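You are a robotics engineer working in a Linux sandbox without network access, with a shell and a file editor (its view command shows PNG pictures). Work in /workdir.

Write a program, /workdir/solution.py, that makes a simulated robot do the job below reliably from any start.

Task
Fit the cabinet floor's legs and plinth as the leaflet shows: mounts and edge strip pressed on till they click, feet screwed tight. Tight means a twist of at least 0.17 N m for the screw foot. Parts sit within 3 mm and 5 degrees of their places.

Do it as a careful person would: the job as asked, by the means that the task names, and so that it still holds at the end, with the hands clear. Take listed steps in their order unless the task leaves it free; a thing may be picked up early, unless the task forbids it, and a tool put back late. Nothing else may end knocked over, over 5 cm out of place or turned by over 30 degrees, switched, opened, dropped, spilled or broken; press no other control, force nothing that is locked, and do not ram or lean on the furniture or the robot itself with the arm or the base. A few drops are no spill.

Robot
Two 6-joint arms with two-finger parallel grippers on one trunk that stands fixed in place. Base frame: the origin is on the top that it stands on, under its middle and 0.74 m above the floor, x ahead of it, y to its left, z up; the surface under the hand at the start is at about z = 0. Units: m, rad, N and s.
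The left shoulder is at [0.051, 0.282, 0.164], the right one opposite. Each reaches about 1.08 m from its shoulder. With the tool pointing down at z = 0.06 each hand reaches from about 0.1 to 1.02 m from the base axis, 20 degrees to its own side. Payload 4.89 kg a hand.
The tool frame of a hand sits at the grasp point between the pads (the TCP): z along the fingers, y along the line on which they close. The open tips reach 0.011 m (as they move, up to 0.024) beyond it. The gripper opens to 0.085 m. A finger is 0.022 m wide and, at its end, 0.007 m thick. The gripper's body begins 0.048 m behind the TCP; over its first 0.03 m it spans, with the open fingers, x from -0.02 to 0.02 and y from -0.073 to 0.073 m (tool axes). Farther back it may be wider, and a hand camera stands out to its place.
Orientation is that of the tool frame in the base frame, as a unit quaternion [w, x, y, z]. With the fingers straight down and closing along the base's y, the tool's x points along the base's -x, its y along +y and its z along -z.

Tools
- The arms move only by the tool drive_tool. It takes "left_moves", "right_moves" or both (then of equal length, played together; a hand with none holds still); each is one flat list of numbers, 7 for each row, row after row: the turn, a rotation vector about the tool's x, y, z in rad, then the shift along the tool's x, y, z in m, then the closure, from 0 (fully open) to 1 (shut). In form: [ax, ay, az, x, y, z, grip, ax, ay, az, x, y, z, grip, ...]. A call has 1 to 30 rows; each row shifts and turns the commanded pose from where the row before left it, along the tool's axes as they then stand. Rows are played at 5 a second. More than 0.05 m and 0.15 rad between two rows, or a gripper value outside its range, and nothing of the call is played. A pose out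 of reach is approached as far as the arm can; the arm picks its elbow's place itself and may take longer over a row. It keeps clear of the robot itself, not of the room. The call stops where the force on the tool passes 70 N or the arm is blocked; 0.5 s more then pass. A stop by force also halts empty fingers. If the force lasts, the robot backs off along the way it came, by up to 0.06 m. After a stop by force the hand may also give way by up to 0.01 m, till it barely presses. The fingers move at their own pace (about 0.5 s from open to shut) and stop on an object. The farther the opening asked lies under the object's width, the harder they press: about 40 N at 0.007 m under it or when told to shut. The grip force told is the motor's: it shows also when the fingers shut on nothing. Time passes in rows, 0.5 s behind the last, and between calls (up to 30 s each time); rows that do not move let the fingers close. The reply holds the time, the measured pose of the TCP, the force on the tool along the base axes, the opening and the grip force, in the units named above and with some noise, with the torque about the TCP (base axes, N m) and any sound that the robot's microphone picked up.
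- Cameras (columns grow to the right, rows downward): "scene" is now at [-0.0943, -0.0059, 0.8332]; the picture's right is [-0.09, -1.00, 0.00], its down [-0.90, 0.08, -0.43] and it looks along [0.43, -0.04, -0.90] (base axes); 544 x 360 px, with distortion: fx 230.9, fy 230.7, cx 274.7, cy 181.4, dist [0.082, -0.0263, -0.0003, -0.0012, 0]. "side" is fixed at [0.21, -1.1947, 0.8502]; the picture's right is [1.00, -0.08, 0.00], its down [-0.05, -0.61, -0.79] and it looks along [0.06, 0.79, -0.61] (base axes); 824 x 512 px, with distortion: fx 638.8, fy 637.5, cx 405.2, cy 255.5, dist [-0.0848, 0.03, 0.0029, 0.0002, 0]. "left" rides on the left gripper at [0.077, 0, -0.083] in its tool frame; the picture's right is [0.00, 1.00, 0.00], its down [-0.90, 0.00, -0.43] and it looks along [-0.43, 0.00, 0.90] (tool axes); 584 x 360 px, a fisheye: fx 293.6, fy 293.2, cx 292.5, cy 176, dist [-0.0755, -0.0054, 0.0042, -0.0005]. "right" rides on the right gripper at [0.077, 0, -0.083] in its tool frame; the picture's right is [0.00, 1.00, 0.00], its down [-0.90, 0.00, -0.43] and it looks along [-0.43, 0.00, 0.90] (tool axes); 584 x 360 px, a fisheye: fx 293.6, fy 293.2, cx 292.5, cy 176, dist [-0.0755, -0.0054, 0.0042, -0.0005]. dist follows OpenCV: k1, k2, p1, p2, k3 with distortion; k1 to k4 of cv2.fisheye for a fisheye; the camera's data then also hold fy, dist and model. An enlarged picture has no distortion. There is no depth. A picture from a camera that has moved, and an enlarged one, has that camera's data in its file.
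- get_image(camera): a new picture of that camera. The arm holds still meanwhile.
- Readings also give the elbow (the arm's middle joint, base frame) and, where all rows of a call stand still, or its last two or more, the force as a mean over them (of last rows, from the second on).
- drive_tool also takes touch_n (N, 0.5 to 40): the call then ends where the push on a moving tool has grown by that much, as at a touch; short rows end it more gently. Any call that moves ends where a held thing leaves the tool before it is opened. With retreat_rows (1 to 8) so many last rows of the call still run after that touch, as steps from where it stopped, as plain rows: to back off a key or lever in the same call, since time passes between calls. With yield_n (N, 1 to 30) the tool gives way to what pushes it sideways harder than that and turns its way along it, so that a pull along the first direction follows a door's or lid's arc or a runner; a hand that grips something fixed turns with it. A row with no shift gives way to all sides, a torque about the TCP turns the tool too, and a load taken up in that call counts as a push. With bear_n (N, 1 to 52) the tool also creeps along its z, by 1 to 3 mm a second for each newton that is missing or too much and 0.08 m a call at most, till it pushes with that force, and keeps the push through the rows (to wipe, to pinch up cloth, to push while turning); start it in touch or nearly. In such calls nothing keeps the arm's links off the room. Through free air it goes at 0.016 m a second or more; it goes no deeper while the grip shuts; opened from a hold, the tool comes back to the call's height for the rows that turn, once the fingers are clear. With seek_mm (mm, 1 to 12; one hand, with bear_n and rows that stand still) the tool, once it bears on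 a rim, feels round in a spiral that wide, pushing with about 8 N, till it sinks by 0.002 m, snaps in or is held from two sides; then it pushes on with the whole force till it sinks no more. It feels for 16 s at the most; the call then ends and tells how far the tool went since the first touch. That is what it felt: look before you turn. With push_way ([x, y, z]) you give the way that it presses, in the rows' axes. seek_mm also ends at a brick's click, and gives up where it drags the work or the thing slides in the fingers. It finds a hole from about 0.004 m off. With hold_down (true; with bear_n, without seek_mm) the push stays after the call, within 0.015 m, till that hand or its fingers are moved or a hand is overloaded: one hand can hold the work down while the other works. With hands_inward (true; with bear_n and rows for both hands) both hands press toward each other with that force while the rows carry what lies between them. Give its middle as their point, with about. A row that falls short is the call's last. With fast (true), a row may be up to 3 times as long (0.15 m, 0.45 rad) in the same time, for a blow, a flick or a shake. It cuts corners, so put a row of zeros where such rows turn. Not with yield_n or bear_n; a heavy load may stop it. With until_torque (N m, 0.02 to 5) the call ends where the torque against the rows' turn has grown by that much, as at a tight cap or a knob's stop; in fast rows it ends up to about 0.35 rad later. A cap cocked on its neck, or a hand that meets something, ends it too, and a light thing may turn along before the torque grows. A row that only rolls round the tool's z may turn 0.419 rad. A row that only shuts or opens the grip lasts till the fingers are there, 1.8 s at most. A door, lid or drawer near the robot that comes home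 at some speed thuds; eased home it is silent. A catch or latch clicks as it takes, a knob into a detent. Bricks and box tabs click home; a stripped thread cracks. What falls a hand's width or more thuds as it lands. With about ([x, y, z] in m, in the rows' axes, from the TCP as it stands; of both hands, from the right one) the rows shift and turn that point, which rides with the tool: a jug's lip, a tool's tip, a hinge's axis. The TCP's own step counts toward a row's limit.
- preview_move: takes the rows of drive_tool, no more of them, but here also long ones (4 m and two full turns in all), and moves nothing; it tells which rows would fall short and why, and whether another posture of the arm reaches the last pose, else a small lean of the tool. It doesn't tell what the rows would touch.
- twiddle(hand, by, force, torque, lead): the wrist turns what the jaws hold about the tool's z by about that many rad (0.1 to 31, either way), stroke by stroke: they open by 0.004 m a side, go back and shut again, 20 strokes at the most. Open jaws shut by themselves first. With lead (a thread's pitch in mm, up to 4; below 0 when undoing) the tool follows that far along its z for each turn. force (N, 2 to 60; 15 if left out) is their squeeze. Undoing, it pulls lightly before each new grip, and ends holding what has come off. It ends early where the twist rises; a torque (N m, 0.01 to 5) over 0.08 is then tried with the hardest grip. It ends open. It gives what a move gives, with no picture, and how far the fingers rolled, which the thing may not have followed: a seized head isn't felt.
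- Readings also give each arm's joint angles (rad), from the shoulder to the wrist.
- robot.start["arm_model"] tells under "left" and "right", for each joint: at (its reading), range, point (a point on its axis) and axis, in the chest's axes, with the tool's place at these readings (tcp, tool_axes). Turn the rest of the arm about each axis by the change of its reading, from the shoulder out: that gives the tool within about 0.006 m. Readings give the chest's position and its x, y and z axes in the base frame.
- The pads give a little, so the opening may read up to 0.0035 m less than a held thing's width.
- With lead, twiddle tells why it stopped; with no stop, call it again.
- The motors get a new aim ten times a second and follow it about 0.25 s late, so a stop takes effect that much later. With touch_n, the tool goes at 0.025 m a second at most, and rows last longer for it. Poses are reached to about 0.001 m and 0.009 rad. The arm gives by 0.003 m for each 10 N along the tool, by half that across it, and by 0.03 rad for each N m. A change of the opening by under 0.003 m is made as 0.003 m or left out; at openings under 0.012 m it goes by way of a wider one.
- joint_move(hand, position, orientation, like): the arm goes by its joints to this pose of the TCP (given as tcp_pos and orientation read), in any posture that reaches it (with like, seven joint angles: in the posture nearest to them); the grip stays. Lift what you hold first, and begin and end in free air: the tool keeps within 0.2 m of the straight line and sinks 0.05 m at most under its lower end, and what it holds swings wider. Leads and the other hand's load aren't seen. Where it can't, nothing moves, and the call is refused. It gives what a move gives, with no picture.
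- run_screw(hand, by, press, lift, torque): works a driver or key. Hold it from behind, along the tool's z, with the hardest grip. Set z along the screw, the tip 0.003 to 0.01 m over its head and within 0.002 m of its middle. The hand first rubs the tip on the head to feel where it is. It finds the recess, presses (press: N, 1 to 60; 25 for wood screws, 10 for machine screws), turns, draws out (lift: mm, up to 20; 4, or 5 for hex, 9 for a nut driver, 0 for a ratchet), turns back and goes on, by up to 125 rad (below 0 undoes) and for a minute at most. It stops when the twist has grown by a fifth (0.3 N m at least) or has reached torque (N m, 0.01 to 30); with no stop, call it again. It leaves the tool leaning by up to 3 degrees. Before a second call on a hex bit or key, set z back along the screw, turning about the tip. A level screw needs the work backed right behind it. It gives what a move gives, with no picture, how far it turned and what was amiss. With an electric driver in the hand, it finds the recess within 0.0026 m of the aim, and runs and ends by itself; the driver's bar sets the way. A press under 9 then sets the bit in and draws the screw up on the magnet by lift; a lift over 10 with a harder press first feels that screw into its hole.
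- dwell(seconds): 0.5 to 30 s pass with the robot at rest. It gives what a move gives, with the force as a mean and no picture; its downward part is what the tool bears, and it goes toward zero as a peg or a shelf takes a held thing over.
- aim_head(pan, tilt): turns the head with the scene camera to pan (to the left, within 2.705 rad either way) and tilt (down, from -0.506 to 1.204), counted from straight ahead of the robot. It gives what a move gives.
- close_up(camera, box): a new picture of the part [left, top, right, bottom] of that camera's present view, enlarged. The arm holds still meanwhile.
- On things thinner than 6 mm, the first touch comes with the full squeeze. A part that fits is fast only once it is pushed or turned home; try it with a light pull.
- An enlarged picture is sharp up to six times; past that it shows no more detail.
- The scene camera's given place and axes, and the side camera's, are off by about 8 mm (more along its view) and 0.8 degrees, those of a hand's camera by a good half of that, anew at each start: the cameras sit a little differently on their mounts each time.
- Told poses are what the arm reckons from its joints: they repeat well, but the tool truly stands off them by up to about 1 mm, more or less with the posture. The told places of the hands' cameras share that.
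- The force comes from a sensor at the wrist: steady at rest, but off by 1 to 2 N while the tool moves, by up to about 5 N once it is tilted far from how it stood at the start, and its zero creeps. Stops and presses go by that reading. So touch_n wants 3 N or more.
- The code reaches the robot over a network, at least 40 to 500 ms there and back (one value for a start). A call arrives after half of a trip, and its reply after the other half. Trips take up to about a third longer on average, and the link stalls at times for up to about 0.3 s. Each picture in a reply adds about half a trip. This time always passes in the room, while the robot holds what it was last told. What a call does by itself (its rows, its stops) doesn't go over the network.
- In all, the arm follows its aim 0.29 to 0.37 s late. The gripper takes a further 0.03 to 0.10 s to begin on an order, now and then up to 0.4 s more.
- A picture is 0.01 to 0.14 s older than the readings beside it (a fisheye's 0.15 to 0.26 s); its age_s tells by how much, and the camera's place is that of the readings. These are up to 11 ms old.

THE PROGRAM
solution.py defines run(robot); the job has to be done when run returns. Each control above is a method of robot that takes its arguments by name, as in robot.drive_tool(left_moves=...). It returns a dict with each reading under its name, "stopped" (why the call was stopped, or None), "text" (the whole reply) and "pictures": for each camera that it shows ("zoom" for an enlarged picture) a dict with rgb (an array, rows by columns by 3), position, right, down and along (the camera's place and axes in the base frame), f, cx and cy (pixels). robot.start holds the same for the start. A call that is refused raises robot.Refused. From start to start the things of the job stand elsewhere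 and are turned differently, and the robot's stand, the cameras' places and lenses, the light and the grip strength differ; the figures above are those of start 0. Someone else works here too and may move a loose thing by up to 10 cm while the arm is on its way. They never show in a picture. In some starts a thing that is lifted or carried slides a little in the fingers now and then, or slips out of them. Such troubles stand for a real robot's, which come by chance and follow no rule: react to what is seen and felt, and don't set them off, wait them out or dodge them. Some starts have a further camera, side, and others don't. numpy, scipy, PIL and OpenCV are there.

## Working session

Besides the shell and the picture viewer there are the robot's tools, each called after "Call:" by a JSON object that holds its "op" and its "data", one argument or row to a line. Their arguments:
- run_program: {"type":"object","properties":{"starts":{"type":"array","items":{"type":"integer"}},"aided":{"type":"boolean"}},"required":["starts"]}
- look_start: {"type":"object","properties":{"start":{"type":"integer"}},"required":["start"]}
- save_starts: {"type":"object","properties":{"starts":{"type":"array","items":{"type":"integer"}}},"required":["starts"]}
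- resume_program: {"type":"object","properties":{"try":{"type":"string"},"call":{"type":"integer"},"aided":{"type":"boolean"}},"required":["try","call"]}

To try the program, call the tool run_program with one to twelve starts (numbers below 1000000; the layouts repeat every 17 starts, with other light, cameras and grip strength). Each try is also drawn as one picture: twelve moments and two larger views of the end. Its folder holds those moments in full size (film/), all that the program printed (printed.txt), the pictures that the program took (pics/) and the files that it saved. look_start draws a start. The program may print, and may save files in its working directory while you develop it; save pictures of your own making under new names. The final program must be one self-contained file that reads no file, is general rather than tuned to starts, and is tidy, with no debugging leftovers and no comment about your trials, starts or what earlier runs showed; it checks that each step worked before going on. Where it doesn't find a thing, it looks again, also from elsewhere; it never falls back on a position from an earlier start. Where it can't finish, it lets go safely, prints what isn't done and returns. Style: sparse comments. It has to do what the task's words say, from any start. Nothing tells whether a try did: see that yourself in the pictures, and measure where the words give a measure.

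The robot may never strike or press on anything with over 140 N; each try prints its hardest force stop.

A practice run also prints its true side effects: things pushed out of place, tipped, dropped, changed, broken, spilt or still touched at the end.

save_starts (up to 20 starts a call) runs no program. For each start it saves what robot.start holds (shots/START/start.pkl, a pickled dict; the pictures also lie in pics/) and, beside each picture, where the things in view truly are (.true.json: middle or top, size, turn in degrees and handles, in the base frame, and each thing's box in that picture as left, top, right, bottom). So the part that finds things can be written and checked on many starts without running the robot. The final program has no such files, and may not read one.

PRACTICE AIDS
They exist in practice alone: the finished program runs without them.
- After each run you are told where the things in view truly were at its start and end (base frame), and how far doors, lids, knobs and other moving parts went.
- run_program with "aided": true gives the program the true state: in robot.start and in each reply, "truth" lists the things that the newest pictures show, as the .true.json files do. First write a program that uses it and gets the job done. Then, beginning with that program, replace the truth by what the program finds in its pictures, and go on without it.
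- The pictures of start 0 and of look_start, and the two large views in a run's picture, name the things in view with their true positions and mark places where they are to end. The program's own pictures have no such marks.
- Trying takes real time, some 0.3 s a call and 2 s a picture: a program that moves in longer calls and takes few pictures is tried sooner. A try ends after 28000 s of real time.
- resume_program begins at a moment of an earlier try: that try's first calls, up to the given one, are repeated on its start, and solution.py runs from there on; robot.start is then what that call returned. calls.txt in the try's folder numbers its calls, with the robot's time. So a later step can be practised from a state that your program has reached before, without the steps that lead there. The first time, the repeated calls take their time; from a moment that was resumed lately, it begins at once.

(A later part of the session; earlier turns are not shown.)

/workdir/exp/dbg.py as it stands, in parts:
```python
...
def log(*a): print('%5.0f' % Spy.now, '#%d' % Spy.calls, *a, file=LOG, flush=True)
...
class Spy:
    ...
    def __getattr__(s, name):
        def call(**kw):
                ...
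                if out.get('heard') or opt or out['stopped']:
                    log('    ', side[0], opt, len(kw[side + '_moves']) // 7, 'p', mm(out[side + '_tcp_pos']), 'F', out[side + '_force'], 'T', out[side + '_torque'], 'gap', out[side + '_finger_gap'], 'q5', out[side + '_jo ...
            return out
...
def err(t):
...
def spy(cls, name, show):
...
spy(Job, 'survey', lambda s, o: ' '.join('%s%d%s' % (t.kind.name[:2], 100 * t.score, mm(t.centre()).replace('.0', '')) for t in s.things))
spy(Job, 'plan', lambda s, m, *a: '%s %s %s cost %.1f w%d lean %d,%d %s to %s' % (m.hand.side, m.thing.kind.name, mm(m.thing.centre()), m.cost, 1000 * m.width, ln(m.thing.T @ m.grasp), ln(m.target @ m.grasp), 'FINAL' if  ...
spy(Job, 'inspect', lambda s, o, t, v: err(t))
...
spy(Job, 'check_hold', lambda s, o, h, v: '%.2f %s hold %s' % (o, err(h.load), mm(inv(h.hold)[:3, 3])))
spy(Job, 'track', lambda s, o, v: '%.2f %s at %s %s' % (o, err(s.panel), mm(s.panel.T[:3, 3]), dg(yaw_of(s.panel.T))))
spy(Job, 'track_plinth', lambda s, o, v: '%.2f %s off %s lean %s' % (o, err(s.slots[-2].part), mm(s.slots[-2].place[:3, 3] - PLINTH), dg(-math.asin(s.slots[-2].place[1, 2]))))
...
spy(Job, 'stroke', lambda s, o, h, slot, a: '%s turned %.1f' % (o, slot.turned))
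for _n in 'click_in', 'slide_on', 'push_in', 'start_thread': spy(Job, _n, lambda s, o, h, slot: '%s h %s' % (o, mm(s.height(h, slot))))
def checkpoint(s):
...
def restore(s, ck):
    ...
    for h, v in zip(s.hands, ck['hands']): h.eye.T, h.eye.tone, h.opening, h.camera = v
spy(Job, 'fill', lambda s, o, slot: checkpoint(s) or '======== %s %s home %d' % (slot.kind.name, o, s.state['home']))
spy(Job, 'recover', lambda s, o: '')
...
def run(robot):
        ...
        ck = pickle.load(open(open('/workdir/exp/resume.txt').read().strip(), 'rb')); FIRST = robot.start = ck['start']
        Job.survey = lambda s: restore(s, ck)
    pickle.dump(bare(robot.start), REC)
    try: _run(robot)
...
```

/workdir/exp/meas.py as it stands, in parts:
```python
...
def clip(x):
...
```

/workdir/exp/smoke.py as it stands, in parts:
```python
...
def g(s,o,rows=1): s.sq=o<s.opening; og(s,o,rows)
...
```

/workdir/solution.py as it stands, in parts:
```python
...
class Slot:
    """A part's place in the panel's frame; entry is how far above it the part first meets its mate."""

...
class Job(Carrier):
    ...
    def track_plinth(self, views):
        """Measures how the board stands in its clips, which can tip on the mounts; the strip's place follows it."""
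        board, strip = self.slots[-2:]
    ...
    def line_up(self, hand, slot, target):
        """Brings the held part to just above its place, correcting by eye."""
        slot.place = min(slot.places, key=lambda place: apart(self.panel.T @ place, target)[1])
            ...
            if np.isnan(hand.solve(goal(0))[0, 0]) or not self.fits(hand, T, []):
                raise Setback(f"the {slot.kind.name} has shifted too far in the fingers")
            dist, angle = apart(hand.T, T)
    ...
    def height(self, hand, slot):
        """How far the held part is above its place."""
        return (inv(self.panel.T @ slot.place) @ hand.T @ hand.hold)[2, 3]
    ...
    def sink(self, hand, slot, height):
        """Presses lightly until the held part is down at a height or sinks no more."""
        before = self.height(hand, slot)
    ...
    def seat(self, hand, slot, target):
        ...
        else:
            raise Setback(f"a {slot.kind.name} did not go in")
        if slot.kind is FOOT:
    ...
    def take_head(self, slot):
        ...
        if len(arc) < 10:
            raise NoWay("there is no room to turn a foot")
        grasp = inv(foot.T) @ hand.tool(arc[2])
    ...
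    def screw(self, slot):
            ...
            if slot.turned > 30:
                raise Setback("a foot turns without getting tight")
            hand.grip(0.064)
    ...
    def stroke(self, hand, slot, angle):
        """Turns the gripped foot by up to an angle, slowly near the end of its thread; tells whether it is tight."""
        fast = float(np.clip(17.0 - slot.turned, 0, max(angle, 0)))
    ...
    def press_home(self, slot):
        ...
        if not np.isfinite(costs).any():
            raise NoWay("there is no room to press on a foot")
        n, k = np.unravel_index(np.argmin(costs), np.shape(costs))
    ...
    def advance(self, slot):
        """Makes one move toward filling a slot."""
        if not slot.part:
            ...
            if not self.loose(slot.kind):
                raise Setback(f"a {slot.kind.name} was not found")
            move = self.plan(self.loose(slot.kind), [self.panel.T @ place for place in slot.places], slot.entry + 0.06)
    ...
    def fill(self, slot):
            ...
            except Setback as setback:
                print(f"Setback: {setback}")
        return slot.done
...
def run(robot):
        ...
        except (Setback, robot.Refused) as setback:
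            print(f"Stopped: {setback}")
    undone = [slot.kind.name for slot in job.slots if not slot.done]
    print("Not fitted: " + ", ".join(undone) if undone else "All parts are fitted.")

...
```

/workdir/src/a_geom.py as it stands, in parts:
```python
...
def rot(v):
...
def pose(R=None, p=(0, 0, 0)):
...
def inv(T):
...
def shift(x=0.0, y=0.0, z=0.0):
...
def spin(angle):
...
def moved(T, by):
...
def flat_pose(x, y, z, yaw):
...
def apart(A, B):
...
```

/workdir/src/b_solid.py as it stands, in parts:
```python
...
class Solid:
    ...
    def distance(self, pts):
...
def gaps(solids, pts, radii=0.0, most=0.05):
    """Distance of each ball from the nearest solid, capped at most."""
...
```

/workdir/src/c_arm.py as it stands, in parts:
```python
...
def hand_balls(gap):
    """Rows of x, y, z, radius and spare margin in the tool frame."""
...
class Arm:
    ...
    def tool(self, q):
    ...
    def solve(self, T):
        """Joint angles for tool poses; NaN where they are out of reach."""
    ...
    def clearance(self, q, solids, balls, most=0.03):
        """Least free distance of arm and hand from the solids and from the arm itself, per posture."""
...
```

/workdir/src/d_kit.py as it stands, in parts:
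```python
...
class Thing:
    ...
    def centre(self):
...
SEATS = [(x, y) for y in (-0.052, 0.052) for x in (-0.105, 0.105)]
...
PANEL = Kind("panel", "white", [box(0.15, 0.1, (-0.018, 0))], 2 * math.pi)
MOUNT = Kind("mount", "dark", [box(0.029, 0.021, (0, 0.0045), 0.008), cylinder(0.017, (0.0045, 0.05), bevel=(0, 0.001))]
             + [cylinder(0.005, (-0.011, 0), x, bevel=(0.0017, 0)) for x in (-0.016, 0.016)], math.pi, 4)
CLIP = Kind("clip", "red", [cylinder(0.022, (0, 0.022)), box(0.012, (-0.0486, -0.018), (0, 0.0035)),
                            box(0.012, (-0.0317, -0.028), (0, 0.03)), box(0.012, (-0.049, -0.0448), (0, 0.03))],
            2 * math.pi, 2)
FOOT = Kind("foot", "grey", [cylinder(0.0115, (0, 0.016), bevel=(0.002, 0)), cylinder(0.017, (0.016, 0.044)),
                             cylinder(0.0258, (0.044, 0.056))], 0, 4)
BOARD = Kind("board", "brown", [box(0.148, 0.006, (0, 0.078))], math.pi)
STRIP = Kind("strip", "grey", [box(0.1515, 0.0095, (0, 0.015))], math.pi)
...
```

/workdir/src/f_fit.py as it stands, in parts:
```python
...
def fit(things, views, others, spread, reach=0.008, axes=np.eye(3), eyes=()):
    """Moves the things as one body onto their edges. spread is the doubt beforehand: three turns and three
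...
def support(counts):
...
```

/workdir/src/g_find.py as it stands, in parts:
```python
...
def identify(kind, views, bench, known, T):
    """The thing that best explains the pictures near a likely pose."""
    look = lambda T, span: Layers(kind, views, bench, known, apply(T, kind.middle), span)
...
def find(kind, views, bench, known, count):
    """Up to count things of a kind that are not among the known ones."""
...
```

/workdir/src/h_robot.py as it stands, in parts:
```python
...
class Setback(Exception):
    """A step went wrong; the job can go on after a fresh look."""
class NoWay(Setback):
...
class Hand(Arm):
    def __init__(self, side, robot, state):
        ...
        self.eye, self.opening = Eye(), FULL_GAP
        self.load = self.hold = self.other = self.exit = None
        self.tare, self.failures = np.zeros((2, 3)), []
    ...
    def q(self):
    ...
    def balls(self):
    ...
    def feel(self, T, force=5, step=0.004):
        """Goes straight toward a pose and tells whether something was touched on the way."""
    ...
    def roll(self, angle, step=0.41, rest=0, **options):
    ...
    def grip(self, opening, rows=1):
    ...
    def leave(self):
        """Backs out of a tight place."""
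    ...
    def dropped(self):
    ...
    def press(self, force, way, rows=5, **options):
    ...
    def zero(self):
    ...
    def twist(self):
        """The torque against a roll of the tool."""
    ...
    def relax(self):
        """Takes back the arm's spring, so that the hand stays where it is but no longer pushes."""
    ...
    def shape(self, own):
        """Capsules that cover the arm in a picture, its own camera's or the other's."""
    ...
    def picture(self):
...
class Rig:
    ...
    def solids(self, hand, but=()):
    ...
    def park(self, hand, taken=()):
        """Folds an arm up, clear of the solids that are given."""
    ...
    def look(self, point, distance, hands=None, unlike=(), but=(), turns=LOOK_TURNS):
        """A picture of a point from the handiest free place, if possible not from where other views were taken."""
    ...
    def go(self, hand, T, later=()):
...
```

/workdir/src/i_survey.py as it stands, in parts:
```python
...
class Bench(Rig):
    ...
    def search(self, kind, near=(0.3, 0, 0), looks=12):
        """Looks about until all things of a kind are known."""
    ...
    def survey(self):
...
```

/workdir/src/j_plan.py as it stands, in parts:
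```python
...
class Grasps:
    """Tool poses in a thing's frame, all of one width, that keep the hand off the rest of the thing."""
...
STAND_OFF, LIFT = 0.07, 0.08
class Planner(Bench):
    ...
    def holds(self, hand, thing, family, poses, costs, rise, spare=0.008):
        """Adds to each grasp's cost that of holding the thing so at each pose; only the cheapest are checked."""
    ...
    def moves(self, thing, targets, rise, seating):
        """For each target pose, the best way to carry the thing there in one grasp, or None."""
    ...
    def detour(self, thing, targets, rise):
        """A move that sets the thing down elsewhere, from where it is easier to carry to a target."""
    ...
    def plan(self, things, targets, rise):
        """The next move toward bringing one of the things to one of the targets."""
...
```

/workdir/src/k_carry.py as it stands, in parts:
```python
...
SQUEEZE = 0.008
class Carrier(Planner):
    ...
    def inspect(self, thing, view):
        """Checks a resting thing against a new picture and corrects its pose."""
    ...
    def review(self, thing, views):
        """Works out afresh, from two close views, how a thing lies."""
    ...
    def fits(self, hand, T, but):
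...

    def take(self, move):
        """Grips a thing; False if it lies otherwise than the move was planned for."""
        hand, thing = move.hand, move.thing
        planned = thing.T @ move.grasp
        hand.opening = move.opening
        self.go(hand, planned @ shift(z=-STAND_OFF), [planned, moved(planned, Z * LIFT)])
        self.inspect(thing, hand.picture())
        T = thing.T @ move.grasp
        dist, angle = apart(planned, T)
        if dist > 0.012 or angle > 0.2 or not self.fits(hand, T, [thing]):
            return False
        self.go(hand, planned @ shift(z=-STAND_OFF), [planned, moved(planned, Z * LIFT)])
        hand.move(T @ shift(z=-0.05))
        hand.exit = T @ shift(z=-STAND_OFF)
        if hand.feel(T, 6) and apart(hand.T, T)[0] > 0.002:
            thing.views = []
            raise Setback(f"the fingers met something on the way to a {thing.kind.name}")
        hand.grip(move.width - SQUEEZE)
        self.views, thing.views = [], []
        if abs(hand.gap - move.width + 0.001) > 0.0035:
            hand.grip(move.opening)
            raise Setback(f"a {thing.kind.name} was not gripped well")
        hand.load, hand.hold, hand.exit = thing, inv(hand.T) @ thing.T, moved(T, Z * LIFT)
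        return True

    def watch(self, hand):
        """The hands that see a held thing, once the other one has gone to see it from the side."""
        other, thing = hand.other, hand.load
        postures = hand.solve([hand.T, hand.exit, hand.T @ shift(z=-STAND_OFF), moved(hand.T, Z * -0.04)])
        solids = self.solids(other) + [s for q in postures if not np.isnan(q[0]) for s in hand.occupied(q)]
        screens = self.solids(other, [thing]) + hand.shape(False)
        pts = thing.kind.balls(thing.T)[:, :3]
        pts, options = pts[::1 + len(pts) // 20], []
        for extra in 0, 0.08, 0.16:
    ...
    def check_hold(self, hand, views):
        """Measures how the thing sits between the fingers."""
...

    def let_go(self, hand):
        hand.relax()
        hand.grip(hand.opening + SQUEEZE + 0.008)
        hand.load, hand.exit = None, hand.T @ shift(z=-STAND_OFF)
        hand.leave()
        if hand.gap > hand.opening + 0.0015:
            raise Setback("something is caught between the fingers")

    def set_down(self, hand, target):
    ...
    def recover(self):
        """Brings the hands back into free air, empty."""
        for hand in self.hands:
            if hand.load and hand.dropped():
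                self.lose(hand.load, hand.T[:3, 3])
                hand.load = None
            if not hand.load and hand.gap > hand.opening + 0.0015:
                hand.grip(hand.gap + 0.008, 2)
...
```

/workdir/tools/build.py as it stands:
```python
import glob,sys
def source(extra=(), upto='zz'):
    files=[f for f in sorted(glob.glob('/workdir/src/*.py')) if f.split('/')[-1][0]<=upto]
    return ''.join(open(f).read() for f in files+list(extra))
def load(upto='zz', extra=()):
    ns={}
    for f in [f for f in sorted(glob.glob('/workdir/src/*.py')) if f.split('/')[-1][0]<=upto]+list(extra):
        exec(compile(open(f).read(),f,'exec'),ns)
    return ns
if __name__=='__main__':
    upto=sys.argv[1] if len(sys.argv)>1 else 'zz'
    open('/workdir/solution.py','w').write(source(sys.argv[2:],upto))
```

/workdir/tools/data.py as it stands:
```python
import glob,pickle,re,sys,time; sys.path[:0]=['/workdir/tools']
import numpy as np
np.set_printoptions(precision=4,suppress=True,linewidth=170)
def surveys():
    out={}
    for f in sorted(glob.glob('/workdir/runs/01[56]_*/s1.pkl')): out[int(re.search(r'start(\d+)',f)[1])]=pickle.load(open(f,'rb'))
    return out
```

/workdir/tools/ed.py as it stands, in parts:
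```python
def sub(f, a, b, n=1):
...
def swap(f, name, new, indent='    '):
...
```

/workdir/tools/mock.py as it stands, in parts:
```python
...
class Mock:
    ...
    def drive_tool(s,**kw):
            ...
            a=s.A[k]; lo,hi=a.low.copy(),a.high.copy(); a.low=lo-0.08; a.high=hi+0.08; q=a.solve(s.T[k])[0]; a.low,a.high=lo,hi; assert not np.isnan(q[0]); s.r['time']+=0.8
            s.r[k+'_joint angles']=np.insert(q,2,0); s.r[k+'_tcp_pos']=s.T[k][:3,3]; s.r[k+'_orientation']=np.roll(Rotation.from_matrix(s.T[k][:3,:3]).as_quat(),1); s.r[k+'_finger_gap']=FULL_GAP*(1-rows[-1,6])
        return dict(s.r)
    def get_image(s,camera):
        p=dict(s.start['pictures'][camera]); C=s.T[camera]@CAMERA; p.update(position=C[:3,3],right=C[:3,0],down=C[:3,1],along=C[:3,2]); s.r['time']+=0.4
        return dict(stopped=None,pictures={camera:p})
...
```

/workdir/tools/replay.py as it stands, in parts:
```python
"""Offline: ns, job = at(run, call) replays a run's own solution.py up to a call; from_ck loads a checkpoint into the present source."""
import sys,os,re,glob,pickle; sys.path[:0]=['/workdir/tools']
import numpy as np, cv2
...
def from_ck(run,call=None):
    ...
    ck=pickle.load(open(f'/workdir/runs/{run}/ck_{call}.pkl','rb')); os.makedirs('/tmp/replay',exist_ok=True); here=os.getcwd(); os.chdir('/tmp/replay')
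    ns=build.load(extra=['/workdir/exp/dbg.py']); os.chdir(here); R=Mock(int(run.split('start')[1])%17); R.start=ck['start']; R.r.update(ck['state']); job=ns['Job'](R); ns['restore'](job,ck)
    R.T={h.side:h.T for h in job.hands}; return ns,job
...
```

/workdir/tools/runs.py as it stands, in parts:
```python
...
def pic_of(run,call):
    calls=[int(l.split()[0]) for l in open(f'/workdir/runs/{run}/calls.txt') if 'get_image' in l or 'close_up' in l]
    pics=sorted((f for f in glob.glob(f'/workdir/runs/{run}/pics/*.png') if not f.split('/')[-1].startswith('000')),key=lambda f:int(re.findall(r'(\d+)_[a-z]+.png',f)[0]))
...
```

```bash
cd /workdir && python - <<'EOF'
import sys; sys.path[:0]=['tools']
from ed import *
f='src/k_carry.py'
swap(f, 'take', '''
    def take(self, move):
        """Picks a thing up; False if it lies otherwise than the move was planned for."""
        hand, thing = move.hand, move.thing
        planned = thing.T @ move.grasp
        stand_off = planned @ shift(z=-STAND_OFF), [planned, moved(planned, Z * LIFT)]
        hand.opening, hand.aim = move.opening, planned
        self.go(hand, *stand_off)
        self.inspect(thing, hand.picture())
        T = thing.T @ move.grasp
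        dist, angle = apart(planned, T)
        if dist > 0.012 or angle > 0.2 or not self.fits(hand, T, [thing]):
            return False
        self.go(hand, *stand_off)
        self.views, thing.views = [], []
        self.close_on(hand, thing, T, move.width)
        hand.load, hand.aim, hand.exit = thing, move.target @ move.grasp, moved(T, Z * LIFT)
        hand.leave()
        return True

    def close_on(self, hand, thing, T, width):
        """Moves in from a stand-off and grips."""
        hand.exit, opening = hand.T, hand.opening
        hand.move(T @ shift(z=-0.05))
        if hand.feel(T, 6) and apart(hand.T, T)[0] > 0.002:
            raise Setback(f"the fingers met something on the way to a {thing.kind.name}")
        hand.zero()
        hand.grip(width - SQUEEZE)
        if abs(hand.gap - width + 0.001) > 0.0035:
            hand.grip(opening)
            raise Setback(f"a {thing.kind.name} was not gripped well")
        hand.hold = inv(hand.T) @ thing.T
''')
swap(f, 'let_go', '''
    def let_go(self, hand):
        hand.relax()
        hand.grip(hand.opening + SQUEEZE + 0.008, 2)
        hand.load, hand.aim, hand.exit = None, None, hand.T @ shift(z=-STAND_OFF)
        hand.leave()
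''')
sub(f, '''        for hand in self.hands:
            if hand.load and hand.dropped():
''', '''        for hand in self.hands:
            if hand.aim is not None:
                hand.failures, hand.aim = hand.failures + [hand.aim], None
            if hand.load and hand.dropped():
''')
sub('src/h_robot.py', "self.load = self.hold = self.other = self.exit = None", "self.load = self.hold = self.other = self.aim = self.exit = None")
sub('src/k_carry.py', '''        if dist > 0.012 or angle > 0.2 or not self.fits(hand, T, [thing]):
            return False
        self.go''', '''        if dist > 0.012 or angle > 0.2 or not self.fits(hand, T, [thing]):
            hand.aim = None
            return False
        self.go''')
EOF
cat > src/l_job.py <<'EOF'


# ---------------------------------------------------------------- the job

TIGHT, HEAD = 0.23, 0.0516
PLINTH, STRIP_SEAT = np.array([0, -0.0902, 0.0083]), 0.066
SLIDING = np.array([0.003, 0.003, 0.05, 0.005, 0.005, 0.0008])
TIPPING = np.array([0.03, 0.003, 0.005, 0.003, 0.002, 0.0007])


class Slot:
    """A part's place in the panel's frame; entry is how far above it the part first meets its mate."""

    def __init__(self, kind, place, entry, spins):
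        self.kind, self.entry, self.part, self.turned, self.done = kind, entry, None, 0.0, False
        self.places = [shift(*place) @ spin(2 * math.pi * k / spins) for k in range(spins)]
        self.place = self.places[0]


class Job(Carrier):
    def __init__(self, robot):
        super().__init__(robot)
        self.board, self.strip = Slot(BOARD, PLINTH, 0.0265, 2), Slot(STRIP, PLINTH + STRIP_SEAT * Z, 0.0125, 2)
        self.feet = [Slot(FOOT, (x, y, 0.034), 0.016, 24) for x, y in SEATS]
        self.steps = [[Slot(MOUNT, (x, y, 0), 0.011, 2) for x, y in SEATS],
                      [Slot(CLIP, (x, y, 0.0045), 0.0455, 1) for x, y in SEATS[:2]],
                      self.feet, [self.board], [self.strip]]
        self.slots = [slot for step in self.steps for slot in step]

    @property
    def up(self):
        return self.panel.T[:3, 2]

    def assembly(self):
        return [self.panel] + [slot.part for slot in self.slots if slot.part]

    def loose(self, *kinds):
        return [t for t in self.things if t.kind in kinds and t not in self.assembly()]

    def arrange(self):
        for slot in self.slots:
            if slot.part:
                slot.part.T = self.panel.T @ slot.place

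    def follow_panel(self, views):
        body, before = [t for t in self.assembly() if t.kind in (PANEL, MOUNT, FOOT)], self.panel.T
        for reach in 0.005, 0.015:
            score = support(fit(body, views, self.blockers(body), SLIDING, reach))
            if score < 0.6:
                self.panel.T = before
            self.arrange()
            if score >= 0.6:
                return True
        return False

    def track(self, views):
        """Follows the panel, which slides a little whenever it is worked on, and looks for it if it has gone."""
        if not self.follow_panel(views):
            self.views = []
            for _ in range(2):
                self.look(self.panel.T[:3, 3] + 0.04 * Z, 0.38, unlike=self.views, but=self.assembly())
            others = [t for t in self.things if t not in self.assembly()]
            for seen in [] if self.follow_panel(self.views) else find(PANEL, self.views, self.top, others, 1)[:1]:
                self.panel.T = min(seen.T, seen.T @ spin(math.pi), key=lambda T: apart(T, self.panel.T)[1])
                self.arrange()
                self.follow_panel(self.views)
            raise Setback("the panel was not where it had been")

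    def track_plinth(self, views):
        """Measures how the board stands in its clips, which can tip on the mounts; the strip's place follows it."""
        slots, trials = [slot for slot in (self.board, self.strip) if slot.part], []
        blockers, foot = self.blockers([slot.part for slot in slots]), self.panel.T @ shift(*PLINTH)
        for lean in -0.03, 0.02, 0.07, 0.12, 0.17:
            T = foot @ pose(rot(X * lean))
            body = [Thing(BOARD, T), Thing(STRIP, T @ shift(z=STRIP_SEAT))][:len(slots)]
            trials.append((support(fit(body, views, blockers, TIPPING, 0.004, self.panel.T[:3, :3])), body[0].T))
        score, T = max(trials, key=lambda trial: trial[0])
        if score < 0.5:
            raise Setback("the plinth is not in its clips")
        self.board.place = inv(self.panel.T) @ T
        self.strip.places = [self.board.place @ shift(z=STRIP_SEAT) @ spin(turn) for turn in (0, math.pi)]
        self.strip.place = self.strip.places[0]
        self.arrange()
        return score

    # ------------------------------------------------------------ joining

    def line_up(self, hand, slot, target):
        """Brings the held part to just above its place, correcting by eye."""
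        slot.place = min(slot.places, key=lambda place: apart(self.panel.T @ place, target)[1])
        goal = lambda height: self.panel.T @ shift(z=height) @ slot.place @ inv(hand.hold)
        self.go(hand, goal(slot.entry + 0.06), [goal(0)])
        self.track([hand.picture()])
        hand.exit = hand.T
        hand.feel(goal(slot.entry + 0.025), 6, 0.005)
        watchers = self.watch(hand)
        for _ in range(4):
            views = [h.picture() for h in watchers]
            self.follow_panel(views)
            self.check_hold(hand, views)
            T = goal(slot.entry + 0.007)
            if np.isnan(hand.solve(goal(0))[0, 0]) or not self.fits(hand, T, []):
                raise Setback(f"the {slot.kind.name} has shifted too far in the fingers")
            dist, angle = apart(hand.T, T)
            hand.move(T, 0.01)
            if dist < 0.0015 and angle < 0.03:
                break
        hand.zero()

    def height(self, hand, slot):
        """How far the held part is above its place."""
        return (inv(self.panel.T @ slot.place) @ hand.T @ hand.hold)[2, 3]

    def lower(self, hand, slot, height, force=5):
        hand.feel(moved(hand.T, self.up * (height - self.height(hand, slot))), force, 0.003)
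        return self.height(hand, slot)

    def sink(self, hand, slot, height, **options):
        """Presses lightly until the held part is down at a height or sinks no more."""
        before = self.height(hand, slot)
        for _ in range(6):
            hand.press(10, -self.up, **options)
            now = self.height(hand, slot)
            if now < height or now > before - 0.002:
                return now
            before = now
        return before

    def click_in(self, hand, slot):
        self.lower(hand, slot, slot.entry - 0.004)
        home, gently = self.state["home"], {"yield_n": 2} if slot.kind is STRIP else {}
        if self.sink(hand, slot, 0.005, **gently) > slot.entry - 0.004:
            hand.press(20, -self.up, seek_mm=4)
        for force in (32, 42, 52):
            if self.state["home"] > home or not -0.004 < self.height(hand, slot) < slot.entry - 0.003:
                break
            hand.press(force, -self.up, 8, **gently)
        if gently:
            hand.press(2, -self.up, 8, **gently)
        hand.relax()
        return self.state["home"] > home

    def slide_on(self, hand, slot):
        if self.lower(hand, slot, -0.001) > 0.002 and self.sink(hand, slot, 0.002) > slot.entry - 0.004:
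            hand.press(12, -self.up, seek_mm=3)
        if 0.002 < self.height(hand, slot) < slot.entry - 0.004:
            self.sink(hand, slot, 0.002)
        hand.relax()
        return self.height(hand, slot) < 0.003

    def drop_in(self, hand, slot):
        """A foot is let go just above its thread, which would jerk the mount loose if the foot were held."""
        return self.lower(hand, slot, 0.0138, 4) < 0.0148

    def seat(self, hand, slot, target):
        engage = {MOUNT: self.click_in, CLIP: self.slide_on, FOOT: self.drop_in, BOARD: self.slide_on,
                  STRIP: self.click_in}[slot.kind]
        for _ in range(3):
            self.line_up(hand, slot, target)
            if engage(hand, slot):
                break
            hand.relax()
            hand.leave()
        else:
            raise Setback(f"a {slot.kind.name} did not go in")
        if slot.kind is STRIP:
            self.check_hold(hand, [h.picture() for h in self.hands])
        slot.part, slot.done, hand.load = hand.load, slot.kind is not FOOT, None
        if slot.kind is FOOT:
            slot.place, slot.turned = shift(z=0.012) @ slot.place, 0.0
        if slot.kind in (BOARD, STRIP):
            self.straighten(hand, slot)
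        self.withdraw(hand)

    def withdraw(self, hand):
        self.arrange()
        self.let_go(hand)
        self.track([hand.picture()])

    # ------------------------------------------------------------ the plinth

    def straighten(self, hand, slot):
        """Draws the gripped plinth outward until the clips' rings bear on the mounts, so that it cannot tip."""
        hand.exit = hand.T @ shift(z=-STAND_OFF)
        end = math.pi * ((self.panel.T[:3, 0] @ (hand.T @ hand.hold)[:3, 0]) < 0)
        place = PLINTH + STRIP_SEAT * Z * (slot is self.strip)
        for out, up in (0, 0.002), (0.003, 0.002), (0.002, 0.002), (0.002, 0.0002):
            hand.move(self.panel.T @ flat_pose(*place + (0, -out, up), end) @ inv(hand.hold), 0.001)

    def true_up(self):
        """Checks that the plinth stands upright, and grips it again if it does not."""
        slot = self.strip if self.strip.part else self.board
        for attempt in range(4):
            self.views = []
            for _ in range(2):
                self.look(slot.part.centre(), 0.28, unlike=self.views, but=self.assembly())
            self.track(self.views)
            self.track_plinth(self.views)
            off, lean = apart(self.board.place @ shift(z=0.039), shift(*PLINTH + 0.039 * Z))
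            if off < 0.003 and lean < 0.045 or attempt == 3:
                return off < 0.003 and lean < 0.08
            move = self.moves(slot.part, [slot.part.T], LIFT, True)[0]
            if not move:
                raise NoWay("there is no room to grip the plinth")
            hand, T = move.hand, slot.part.T @ move.grasp
            hand.opening = move.opening
            self.go(hand, T @ shift(z=-STAND_OFF), [T])
            self.close_on(hand, slot.part, T, move.width)
            self.straighten(hand, slot)
            self.withdraw(hand)

    # ------------------------------------------------------------ the feet

    def free_arc(self, hand, foot, T):
        """Postures along the longest free tightening stroke about a tool pose."""
        rolls = np.linspace(hand.high[5], hand.low[5], 60)[::hand.sign]
        levels = [np.fmax(*hand.solve([moved(T, Z * -depth) @ spin(a) for a in (0, 1)])) for depth in (0, 0.015)]
        postures = np.repeat(np.array(levels)[:, None], 60, 1)
        postures[..., 5] = rolls
        free = (hand.clearance(postures, self.solids(hand, [foot]), hand_balls(0.064)).reshape(2, -1) > 0.004).all(0)
        edges = np.flatnonzero(np.diff(np.r_[0, free, 0])).reshape(-1, 2)
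        first, last = max(edges, key=lambda e: e[1] - e[0], default=(0, 0))
        return postures[0, first:last]

    def take_head(self, foot):
        """Grips a foot that stands in its mount from straight above; returns the hand and its free stroke."""
        grasp = self.grasps[FOOT][0].T[0]
        arcs = [(self.free_arc(hand, foot, foot.T @ grasp), hand) for hand in self.hands]
        arc, hand = max(arcs, key=lambda a: len(a[0]) - 2 * np.abs(a[0][:1] - a[1].q)[:, :3].sum())
        if len(arc) < 8:
            raise NoWay("there is no room to turn a foot")
        grasp = inv(foot.T) @ hand.tool(arc[1])
        hand.opening = 0.066
        self.go(hand, foot.T @ grasp @ shift(z=-0.055), [hand.tool(q) for q in arc[1:-1:6]])
        self.track([hand.picture()])
        self.close_on(hand, foot, foot.T @ grasp, HEAD)
        return hand, arc

    def screw(self, slot):
        hand, arc = self.take_head(slot.part)
        while not self.stroke(hand, slot, hand.sign * (hand.q[5] - arc[-1, 5])):
            if slot.turned > 24:
                raise Setback("a foot turns without getting tight")
            hand.grip(0.064)
            hand.roll(hand.sign * (hand.q[5] - arc[0, 5]), rest=1)
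            hand.grip(HEAD - SQUEEZE)
        slot.place, slot.done = shift(z=0.034 - slot.place[2, 3]) @ slot.place, True
        self.withdraw(hand)

    def stroke(self, hand, slot, angle):
        """Turns the gripped foot by up to an angle, slowly near the end of its thread; tells whether it is tight."""
        angle = min(angle, max(24.1 - slot.turned, 0.5))
        fast = float(np.clip(17.0 - slot.turned, 0, max(angle, 0)))
        for part, step, force in (fast, 0.25, 4), (angle - fast, 0.08, 10):
            if part > 0.05:
                before = hand.q[5]
                stopped = hand.roll(part, step, bear_n=force, yield_n=2, until_torque=0.16)
                slot.turned += hand.sign * (before - hand.q[5])
                if stopped and self.tighten(hand):
                    return True
        hand.relax()
        return False

    def tighten(self, hand):
        twists = []
        for _ in range(7):
            hand.roll(0.04, 0.02, 2, bear_n=10)
            twists.append(hand.twist())
            if len(twists) > 2 and np.mean(twists[-3:]) > TIGHT:
                return True
        return False

    def unsnapped(self):
        return sum(slot.done for slot in self.slots if slot.kind in (MOUNT, STRIP)) - self.state["home"]

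    def press_home(self, foot):
        """Presses on a foot's head with the fingertips, for the case that its mount has come up."""
        tips = Grasps(FOOT, 0.004, [((0, 0, 0.0595), across, 0, 0, 0) for across in range(0, 180, 15)])
        costs = [self.holds(hand, foot, tips, [foot.T], tips.cost, LIFT, 0)[0] for hand in self.hands]
        if not np.isfinite(costs).any():
            raise NoWay("there is no room to press on a foot")
        n, k = np.unravel_index(np.argmin(costs), np.shape(costs))
        hand, before = self.hands[n], self.state["home"]
        hand.opening = 0
        self.go(hand, moved(foot.T @ tips.T[k], 0.04 * Z), [foot.T @ tips.T[k]])
        self.track([hand.picture()])
        hand.exit = hand.T
        hand.move(moved(foot.T @ tips.T[k], 0.004 * Z))
        if hand.feel(moved(hand.T, -0.014 * Z), 4, 0.003):
            for force in 12, 24, 36:
                if self.state["home"] <= before:
                    hand.press(force, -self.up, 8, yield_n=1)
            hand.press(2, -self.up, 8, yield_n=1)
        hand.leave()

    def secure(self, near):
        """Presses the feet, the nearest first, until every mount that has popped has snapped home again."""
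        for slot in sorted(self.feet, key=lambda slot: apart(slot.place, near.place)[0]):
            if slot.done and self.unsnapped() > 0:
                self.press_home(slot.part)

    # ------------------------------------------------------------ the order of work

    def carry(self, move, slot):
        if self.take(move):
            if move.final:
                self.seat(move.hand, slot, move.target)
            else:
                self.set_down(move.hand, move.target)

    def next_move(self, slot):
        """The move that brings a part nearer to a slot, or else one that gets another part out of the way."""
        things, rise = self.loose(slot.kind), slot.entry + 0.06
        targets = [self.panel.T @ place for place in slot.places]
        others = self.loose(MOUNT, CLIP, FOOT, STRIP)
        space = np.vstack([slot.kind.balls(moved(targets[0], Z * up))[:, :3] for up in (0, 0.02, 0.04)])
        for thing in others:
            if gaps(thing.solids(), space).min() < 0.005 or self.panel.solids()[0].distance(thing.centre() * (1, 1, 0.3)) < 0:
                return self.plan([thing], targets, rise) if thing in things else self.detour(thing, [], rise)
        move = self.plan(things, targets, rise)
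        places = np.array([t.centre() for t in things] + [targets[0][:3, 3]])
        for thing in sorted(others, key=lambda t: gaps(t.solids(), places, most=0.3).min())[:0 if move else 6]:
            self.things.remove(thing)
            helps = thing not in things and self.plan(things, targets, rise)
            self.things.append(thing)
            move = helps and self.detour(thing, [], rise)
            if move:
                break
        return move

    def advance(self, slot):
        """Makes one move toward filling a slot."""
        if not slot.part:
            if not self.loose(slot.kind):
                self.search(slot.kind, self.last_seen.get(slot.kind, self.panel.centre()))
            if not self.loose(slot.kind):
                raise Setback(f"a {slot.kind.name} was not found")
            move = self.next_move(slot)
            if not move:
                for thing in self.loose(slot.kind):
                    self.review(thing, [])
                raise NoWay(f"no way was found to move a {slot.kind.name}")
            self.carry(move, slot)
        if slot.part and not slot.done:
            self.screw(slot)

    def persist(self, action, finished, tries):
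        """Repeats an action, recovering from setbacks, until it has led to its end."""
        for _ in range(tries):
            if finished():
                break
            try:
                self.recover()
                action()
            except Setback as setback:
                print(f"Setback: {setback}")
        return finished()

    def fill(self, slot):
        return self.persist(lambda: self.advance(slot), lambda: slot.done, 10)

    def check(self, slot):
        """Makes good what the last step may have disturbed."""
        self.persist(lambda: self.secure(slot), lambda: self.unsnapped() <= 0, 2)
        if self.board.done:
            self.upright = None
            self.persist(lambda: setattr(self, "upright", self.true_up()), lambda: self.upright is not None, 3)

    def work(self):
        self.survey()
        for step in self.steps:
            away = lambda slot: min(np.linalg.norm((self.panel.T @ slot.place)[:3, 3] - h.shoulder) for h in self.hands)
            for slot in sorted(step, key=away, reverse=True):
                if not self.fill(slot):
                    return
                self.check(slot)

    def finish(self):
        self.recover()
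        for hand in self.hands:
            self.park(hand)


def run(robot):
    job = Job(robot)
    for part in job.work, job.finish:
        try:
            part()
        except (Setback, robot.Refused) as setback:
            print(f"Stopped: {setback}")
    undone = [slot.kind.name for slot in job.slots if not slot.done]
    print("Not fitted: " + ", ".join(undone) if undone else "All parts are fitted.")
EOF
python - <<'EOF'
import sys; sys.path[:0]=['/workdir/tools']
from ed import *
f='exp/dbg.py'
sub(f, "spy(Job, 'plan', lambda s, m, *a: '%s", "spy(Job, 'next_move', lambda s, m, *a: 'NONE' if not m else '%s")
sub(f, "spy(Job, 'track', lambda s, o, v: '%.2f %s at %s %s' % (o,", "spy(Job, 'follow_panel', lambda s, o, v: '%s %s at %s %s' % (o,")
sub(f, "'click_in', 'slide_on', 'push_in', 'start_thread'", "'click_in', 'slide_on', 'drop_in'")
sub(f, "spy(Job, 'fill', lambda s, o, slot: checkpoint(s) or '======== %s %s home %d' % (slot.kind.name, o, s.state['home']))",
"""spy(Job, 'fill', lambda s, o, slot: '======== %s %s home %d' % (slot.kind.name, o, s.state['home']))
def truth_line(): 
    seen = {}
    for t in Spy.truth:
        if any(k in t['name'] for k in ('clip', 'board', 'panel', 'mount', 'strip')): seen[(t['name'].split()[1][:2], *[round(1000 * v) for v in t['centre']])] = t['tilt']
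    return ' '.join('%s(%d,%d,%d t%d)' % (*k, v) for k, v in seen.items())
spy(Job, 'check', lambda s, o, slot: checkpoint(s) or '')
spy(Job, 'true_up', lambda s, o: '%s %s' % (o, truth_line()))
spy(Job, 'review', lambda s, o, t, v: err(t))
spy(Job, 'track', lambda s, o, v: '')
spy(Job, 'screw', lambda s, o, v: '')
spy(Job, 'finish', lambda s, o: 'home %d' % s.state['home'])""")
sub(f, "        Job.survey = lambda s: restore(s, ck)\n", """        Job.survey = lambda s: restore(s, ck); _c = Job.check; c0 = ck['calls']
        Job.check = lambda s, slot: Spy.calls > c0 and _c(s, slot) or s.board.done and Spy.calls == c0 and slot is s.board and s.true_up()
""")
EOF
python tools/build.py zz exp/dbg.py; echo /workdir/runs/021_start8/ck_648.pkl > exp/resume.txt; cat exp/smoke.py | head -30
```

```text
import sys; sys.path[:0]=['tools']
import os
from mock import *
ns=Job.__init__.__globals__
n=int(sys.argv[1]); R=Mock(n); J=Job(R); world=true_world(n)
def fake_find(kind,views,bench,known,count):
    out=[t for t in world if t.kind is kind and t not in known]
    for t in out: t.score=0.9
    return out
ns['find']=fake_find; ns['find_bench']=lambda v:box((-0.07,0.77),(-0.7,0.7),1)
ns['fit']=lambda things,views,*a,**k:np.full((len(views),2),100.)
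ns['refine']=lambda t,*a:Thing(t.kind,t.T,0.9)
J.face_front=lambda:None
ns['Hand'].dropped=lambda s:False; Job.click_in=lambda s,h,slot:s.lower(h,slot,0) or True; ns['Hand'].twist=lambda s:0.3
ns['Hand'].gap=property(lambda s:s.opening+(0.008 if getattr(s,'sq',0) else 0))
og=ns['Hand'].grip
def g(s,o,rows=1): s.sq=o<s.opening; og(s,o,rows)
ns['Hand'].grip=g
ost=Job.stroke
Job.stroke=lambda s,h,slot,a: ost(s,h,slot,a) or slot.turned>19
of=Job.fill
def fill(s,slot):
    t=time.time(); r=of(s,slot); print(slot.kind.name[0],r,'%.0f/%.0fs'%(R.r['time'],time.time()-t),end=' | ',flush=True); return r
Job.fill=fill
J.work(); J.finish(); print('end',R.r['time'])
```

```bash
cd /workdir && python - <<'EOF'
import sys; sys.path[:0]=['/workdir/tools']
from ed import *
f='exp/smoke.py'
sub(f, "ns['refine']=lambda t,*a:Thing(t.kind,t.T,0.9)", "ns['refine']=lambda t,*a:Thing(t.kind,t.T,0.9); Job.unsnapped=lambda s:0\ndef tp(s,v): return 0.9\nJob.track_plinth=tp")
sub(f, "def g(s,o,rows=1): s.sq=o<s.opening;", "def g(s,o,rows=1): s.sq=o<s.opening; s.sq and setattr(s,'sq',1);")
EOF
export OMP_NUM_THREADS=1; (for n in 0 11; do timeout 550 python exp/smoke.py $n 2>&1 | tail -8; done) > /tmp/a.txt & (for n in 16 2; do timeout 550 python exp/smoke.py $n 2>&1 | tail -8; done) > /tmp/b.txt; wait; cut -c1-400 /tmp/a.txt /tmp/b.txt
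```

```text
m True 168/1s | m True 213/1s | m True 319/2s | m True 408/2s | c True 459/1s | c True 522/1s | f True 660/2s | f True 800/2s | f True 917/1s | f True 1033/1s | b True 1084/1s | s True 1142/1s | end 1153.600000000067
m True 114/1s | m True 179/3s | m True 219/1s | m True 289/2s | c True 333/1s | c True 371/1s | f True 471/2s | f True 583/1s | f True 690/1s | f True 802/1s | b True 848/0s | s True 992/2s | end 1073.8000000000586
Setback: a mount is not where it was
Setback: a mount is not where it was
Setback: a mount is not where it was
Setback: a mount is not where it was
Setback: a mount is not where it was
Setback: a mount is not where it was
Setback: a mount is not where it was
m False 337/28s | end 346.7999999999941
m True 170/1s | m True 264/3s | m True 358/3s | m True 430/2s | c True 473/1s | c True 535/0s | f True 672/2s | f True 814/2s | f True 938/1s | f True 1030/6s | b True 1081/1s | s True 1158/1s | end 1169.800000000068
```

Call:
{"op": "resume_program", "data": {
  "try": "021_start8",
  "call": 648,
  "aided": true
}}

```text
start 8: the program ran to its end; ended at 1698 s after 345 calls; force stops 0; side effects: none; picture: runs/024_start8/film.png
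truly, at the start (base frame, m): cabinet floor panel middle [0.33, -0.05, 0.012], turned -90.0 degrees; plinth clip middle [0.556, 0.286, 0.015], turned 89.0 degrees; plinth clip middle [0.575, -0.311, 0.015], turned -8.0 degrees; plinth board middle [0.34, 0.16, 0.047], turned 0.0 degrees; leg mount middle [0.308, 0.404, 0.02], turned -12.0 degrees; screw foot middle [0.185, 0.275, 0.028], turned -55.0 degrees; leg mount middle [0.4, -0.286, 0.029], turned 179.0 degrees; screw foot middle [0.034, -0.262, 0.028], turned -156.0 degrees; leg mount middle [0.167, 0.011, 0.02], turned -121.0 degrees; screw foot middle [0.4, 0.383, 0.028], turned 3.0 degrees; leg mount middle [0.228, -0.261, 0.031], turned -173.0 degrees; screw foot middle [0.166, -0.527, 0.028], turned 21.0 degrees; plinth edge strip middle [0.34, -0.26, 0.008], turned 0.0 degrees; leaflet middle [0.655, -0.027, 0.133], turned -92.0 degrees; taped screw carton middle [0.71, -0.6, 0.03], turned -98.0 degrees
truly, at the end (base frame, m): cabinet floor panel middle [0.327, -0.049, 0.012], turned -90.0 degrees; plinth clip middle [0.262, -0.154, 0.042], turned -90.0 degrees; plinth clip middle [0.26, 0.056, 0.042], turned -90.0 degrees; plinth board middle [0.233, -0.049, 0.067], turned -90.0 degrees; leg mount middle [0.276, -0.154, 0.041], turned -90.0 degrees; screw foot middle [0.38, -0.153, 0.083], turned -86.0 degrees; leg mount middle [0.379, 0.057, 0.041], turned 89.0 degrees; screw foot middle [0.275, 0.056, 0.083], turned -100.0 degrees; leg mount middle [0.38, -0.153, 0.041], turned 91.0 degrees; screw foot middle [0.379, 0.057, 0.083], turned -40.0 degrees; leg mount middle [0.275, 0.056, 0.041], turned 90.0 degrees; screw foot middle [0.276, -0.154, 0.083], turned 133.0 degrees; plinth edge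 strip middle [0.229, -0.049, 0.101], turned 90.0 degrees
Setback: the left arm was held up (stopped in row 6 (left hand): the held thing left the tool; the commanded pose is now the measured one)
Setback: no way was found to move a strip
All parts are fitted.
```

```bash
cd /workdir; cat > tools/lf.sh <<'EOF'
#!/bin/bash
# lf.sh RUN FROM TO [grep -v pattern]
awk -v a=$2 -v b=$3 '{n=substr($2,2)+0} n>=a && n<=b' /workdir/runs/$1/log.txt | grep -v -E "${4:-@@@}" | sed -E "s/stopped in row ([0-9]+) \([a-z]+ hand\): (.{0,28}).*/STOP\1 \2/; s/ +/ /g; s/'//g; s/, /,/g; s/until_torque: 0.16//; s/ q5 [-0-9.]+//" | cut -c1-${W:-170}
EOF
chmod +x tools/lf.sh; tools/lf.sh 024_start8 649 1000 "look|follow_panel|watch" | head -90
```

```text
 1183 #650 inspect err (-0.3,-0.5,-0.7) yaw 0.1 tilt 0.3/0 
 1188 #652 l {touch_n: 6} 13 p (339.8,159.2,84.3) F [-1.1,-0.2,0.1] T [0.02,-0.12,0.03] gap 0.0256 
 1192 #654 l {} 6 p (339.6,159.3,164.4) F [-1.0,-0.4,-0.4] T [0.05,-0.1,0.0] gap 0.0036 STOP6 the held thing left the tool
 1192 #654 take SETBACK the left arm was held up (STOP6 the held thing left the tool
 1194 #656 search board True 
 1194 #656 next_move left board (339.9,159.1,46.9) cost 1.1 w12 lean 0,0 FINAL to (237.5,-49.2,28.4) 
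 1197 #658 inspect err (-0.3,-1.0,-0.5) yaw 0.0 tilt 0.5/0 
 1203 #660 l {touch_n: 6} 13 p (339.7,159.4,84.3) F [-1.0,-0.3,0.5] T [0.04,-0.12,0.03] gap 0.0256 
 1206 #662 take True gap 12.0 
 1218 #670 l {touch_n: 6} 7 p (237.5,-49.8,157.4) F [-0.7,-0.2,-1.8] T [0.04,-0.07,0.03] gap 0.012 
 1228 #678 check_hold 0.84 err (-0.5,-0.2,0.8) yaw -0.4 tilt 0.4/0 hold (-0.5,0.3,75.6) 
 1236 #686 check_hold 0.89 err (-0.5,-0.1,-0.2) yaw -0.2 tilt 1.0/1 hold (-0.1,0.2,76.5) 
 1244 #694 check_hold 0.91 err (-0.4,-0.4,-0.8) yaw -0.6 tilt 0.7/0 hold (-0.2,0.5,76.6) 
 1250 #696 l {touch_n: 5} 12 p (237.1,-49.6,111.3) F [-0.5,-0.1,-2.1] T [0.03,-0.08,0.03] gap 0.012 STOP12 the force on the tool change
 1250 #696 lower (4.4) 
 1252 #697 l {bear_n: 10} 5 p (237.1,-50.0,105.6) F [0.0,-1.1,6.6] T [-0.08,-0.13,0.03] gap 0.012 
 1256 #699 slide_on True h (-0.5) 
 1278 #714 fill ======== board True home 4 [2.5s]
 1290 #723 track_plinth 0.96 err (-1.2,-1.4,0.1) yaw -0.0 tilt 3.1/3 off (0.2,0.3,0.1) lean 3.2 
 1299 #726 l {touch_n: 6} 13 p (232.3,-50.7,104.5) F [-0.5,-0.2,0.1] T [0.03,-0.05,0.03] gap 0.0256 
 1340 #756 track_plinth 0.95 err (-0.2,-1.3,0.3) yaw 0.2 tilt 7.2/7 off (0.2,1.2,-0.3) lean 7.2 
 1349 #759 l {touch_n: 6} 13 p (227.4,-50.5,105.0) F [-0.6,0.1,0.1] T [-0.02,-0.06,0.01] gap 0.0256 
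 1386 #784 track_plinth 0.96 err (-1.3,-1.1,0.0) yaw 0.3 tilt 6.8/7 off (0.1,1.0,-0.6) lean 6.8 
 1395 #787 l {touch_n: 6} 13 p (227.8,-50.0,103.5) F [-0.7,0.0,-0.5] T [0.0,-0.08,0.01] gap 0.0256 
 1431 #812 track_plinth 0.95 err (-1.5,-0.9,-0.1) yaw 0.3 tilt 6.9/7 off (-0.1,1.0,-0.8) lean 6.9 
 1431 #812 true_up False fl(327,-49,12 t0) cl(262,-154,42 t7) cl(260,56,42 t7) bo(234,-49,67 t7) mo(276,-154,41 t0) mo(379,57,41 t0) mo(380,-153,41 t0) mo(275,56,41 t0) e
 1431 #812 next_move NONE 
 1448 #826 review err (-1.2,-0.7,0.7) yaw -0.1 tilt 0.1/0 
 1448 #826 next_move left strip (338.8,-260.7,7.7) cost 1.7 w19 lean 0,7 FINAL to (229.3,-49.9,93.7) 
 1456 #833 inspect err (-1.2,-0.8,0.9) yaw -0.1 tilt 0.0/0 
 1461 #835 l {touch_n: 6} 13 p (339.2,-261.3,27.8) F [-0.6,-0.4,0.0] T [0.07,-0.06,0.02] gap 0.0323 
 1465 #837 take True gap 18.5 
 1477 #845 l {touch_n: 6} 7 p (226.8,-49.4,158.7) F [-0.3,-0.2,-0.5] T [0.03,-0.03,0.0] gap 0.0185 
 1484 #853 check_hold 0.64 err (-0.6,0.5,-1.3) yaw 0.1 tilt 7.6/8 hold (-1.1,-0.3,29.8) 
 1492 #861 check_hold 0.63 err (-0.6,-0.0,-0.5) yaw 0.1 tilt 6.9/7 hold (-0.8,-0.0,29.2) 
 1496 #863 l {touch_n: 5} 4 p (226.0,-50.3,131.9) F [-0.5,-0.1,-0.5] T [0.04,-0.05,0.02] gap 0.0185 
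 1496 #863 lower (8.7) 
 1498 #864 l {bear_n: 10,yield_n: 2} 5 p (226.1,-50.6,122.8) F [-1.9,2.4,13.0] T [0.11,-0.03,-0.01] gap 0.0185 
 1501 #865 l {bear_n: 32,yield_n: 2} 8 p (224.8,-50.8,120.9) F [-2.2,0.9,30.0] T [0.03,-0.09,-0.04] gap 0.0185 HEARD snap 
 1504 #866 l {bear_n: 2,yield_n: 2} 8 p (225.2,-49.2,121.3) F [-0.4,0.4,2.7] T [0.06,-0.02,0.02] gap 0.0185 
 1505 #867 click_in True h (-1.6) 
 1511 #874 check_hold 0.64 err (-0.3,-0.6,-0.9) yaw 0.3 tilt 7.3/8 hold (-0.5,0.1,29.0) 
 1532 #887 fill ======== strip True home 5 [3.0s]
 1549 #901 track_plinth 0.81 err (-0.6,-1.0,-0.3) yaw 0.3 tilt 6.7/7 off (0.9,0.7,-0.7) lean 6.7 
 1558 #904 l {touch_n: 6} 13 p (225.5,-51.0,120.1) F [-0.6,-0.1,0.0] T [0.03,-0.07,0.01] gap 0.0328 
 1600 #934 track_plinth 0.79 err (-0.8,-1.4,-0.3) yaw 0.3 tilt 7.0/7 off (0.1,0.8,-0.5) lean 6.9 
 1610 #937 l {touch_n: 6} 13 p (225.2,-50.9,120.4) F [-0.6,-0.4,-0.2] T [0.07,-0.06,0.01] gap 0.0328 
 1648 #965 track_plinth 0.91 err (-0.9,-1.4,-0.3) yaw 0.3 tilt 6.5/7 off (0.3,0.4,-0.7) lean 6.5 
 1658 #968 l {touch_n: 6} 13 p (225.6,-50.6,120.4) F [-0.3,0.0,0.0] T [0.02,-0.02,0.01] gap 0.0328 
 1691 #991 track_plinth 0.90 err (-1.0,-0.9,-0.3) yaw 0.3 tilt 6.8/7 off (-0.3,0.6,-0.6) lean 6.7 
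 1691 #991 true_up False fl(327,-49,12 t0) cl(262,-154,42 t7) cl(260,56,42 t7) bo(233,-49,67 t7) mo(276,-154,41 t0) mo(379,57,41 t0) mo(380,-153,41 t0) mo(275,56,41 t0) e
 1698 #993 finish home 5 
 1698 #993 cpu 14.667976977
```

```bash
cd /workdir && cat tools/runs.py; cat > /tmp/t.py <<'EOF'
import sys; sys.path[:0]=['/workdir/tools']
from dev import *
from runs import *
R=replies('024_start8'); st=dict(R[0]); 
ck=pickle.load(open('runs/021_start8/ck_648.pkl','rb')); cam={'left':ck['hands'][0][3],'right':ck['hands'][1][3]}
for n,(name,kw,out) in enumerate(R[1:50]):
    if name=='get_image':
        s=kw['camera']; p=out['pictures'][s]
        T=pose(Rotation.from_quat(np.roll(st[s+'_orientation'],-1)).as_matrix(),st[s+'_tcp_pos'])@cam[s]
        u,_,vt=np.linalg.svd(np.column_stack([p['right'],p['down'],p['along']])); d=apart(T,pose(u@vt,p['position']))
        print(n+649,s,'%.4f %.4f'%d,p.get('age_s'),end=' | ')
    else: st.update(out)
print(cam)
EOF
python /tmp/t.py
```

```text
import glob,re
def pic_of(run,call):
    calls=[int(l.split()[0]) for l in open(f'/workdir/runs/{run}/calls.txt') if 'get_image' in l or 'close_up' in l]
    pics=sorted((f for f in glob.glob(f'/workdir/runs/{run}/pics/*.png') if not f.split('/')[-1].startswith('000')),key=lambda f:int(re.findall(r'(\d+)_[a-z]+.png',f)[0]))
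    return pics[max(k for k,c in enumerate(calls) if c<=call)]
import pickle
def replies(run):
    f=open(f'/workdir/runs/{run}/replies.pkl','rb'); out=[('start',{},pickle.load(f))]
    while True:
        try: out.append(pickle.load(f))
        except EOFError: return out
def tr(r,*names): return ' '.join('%s(%d,%d,%d y%d t%d)'%(t['name'].split()[1][:2],*[round(1000*v) for v in t['centre']],t['yaw'],t['tilt']) for t in r.get('truth') or [] if any(n in t['name'] for n in names))Traceback (most recent call last):
  File "/tmp/t.py", line 4, in <module>
    R=replies('024_start8'); st=dict(R[0]);
                                ~~~~^^^^^^
ValueError: dictionary update sequence element #0 has length 5; 2 is required
```

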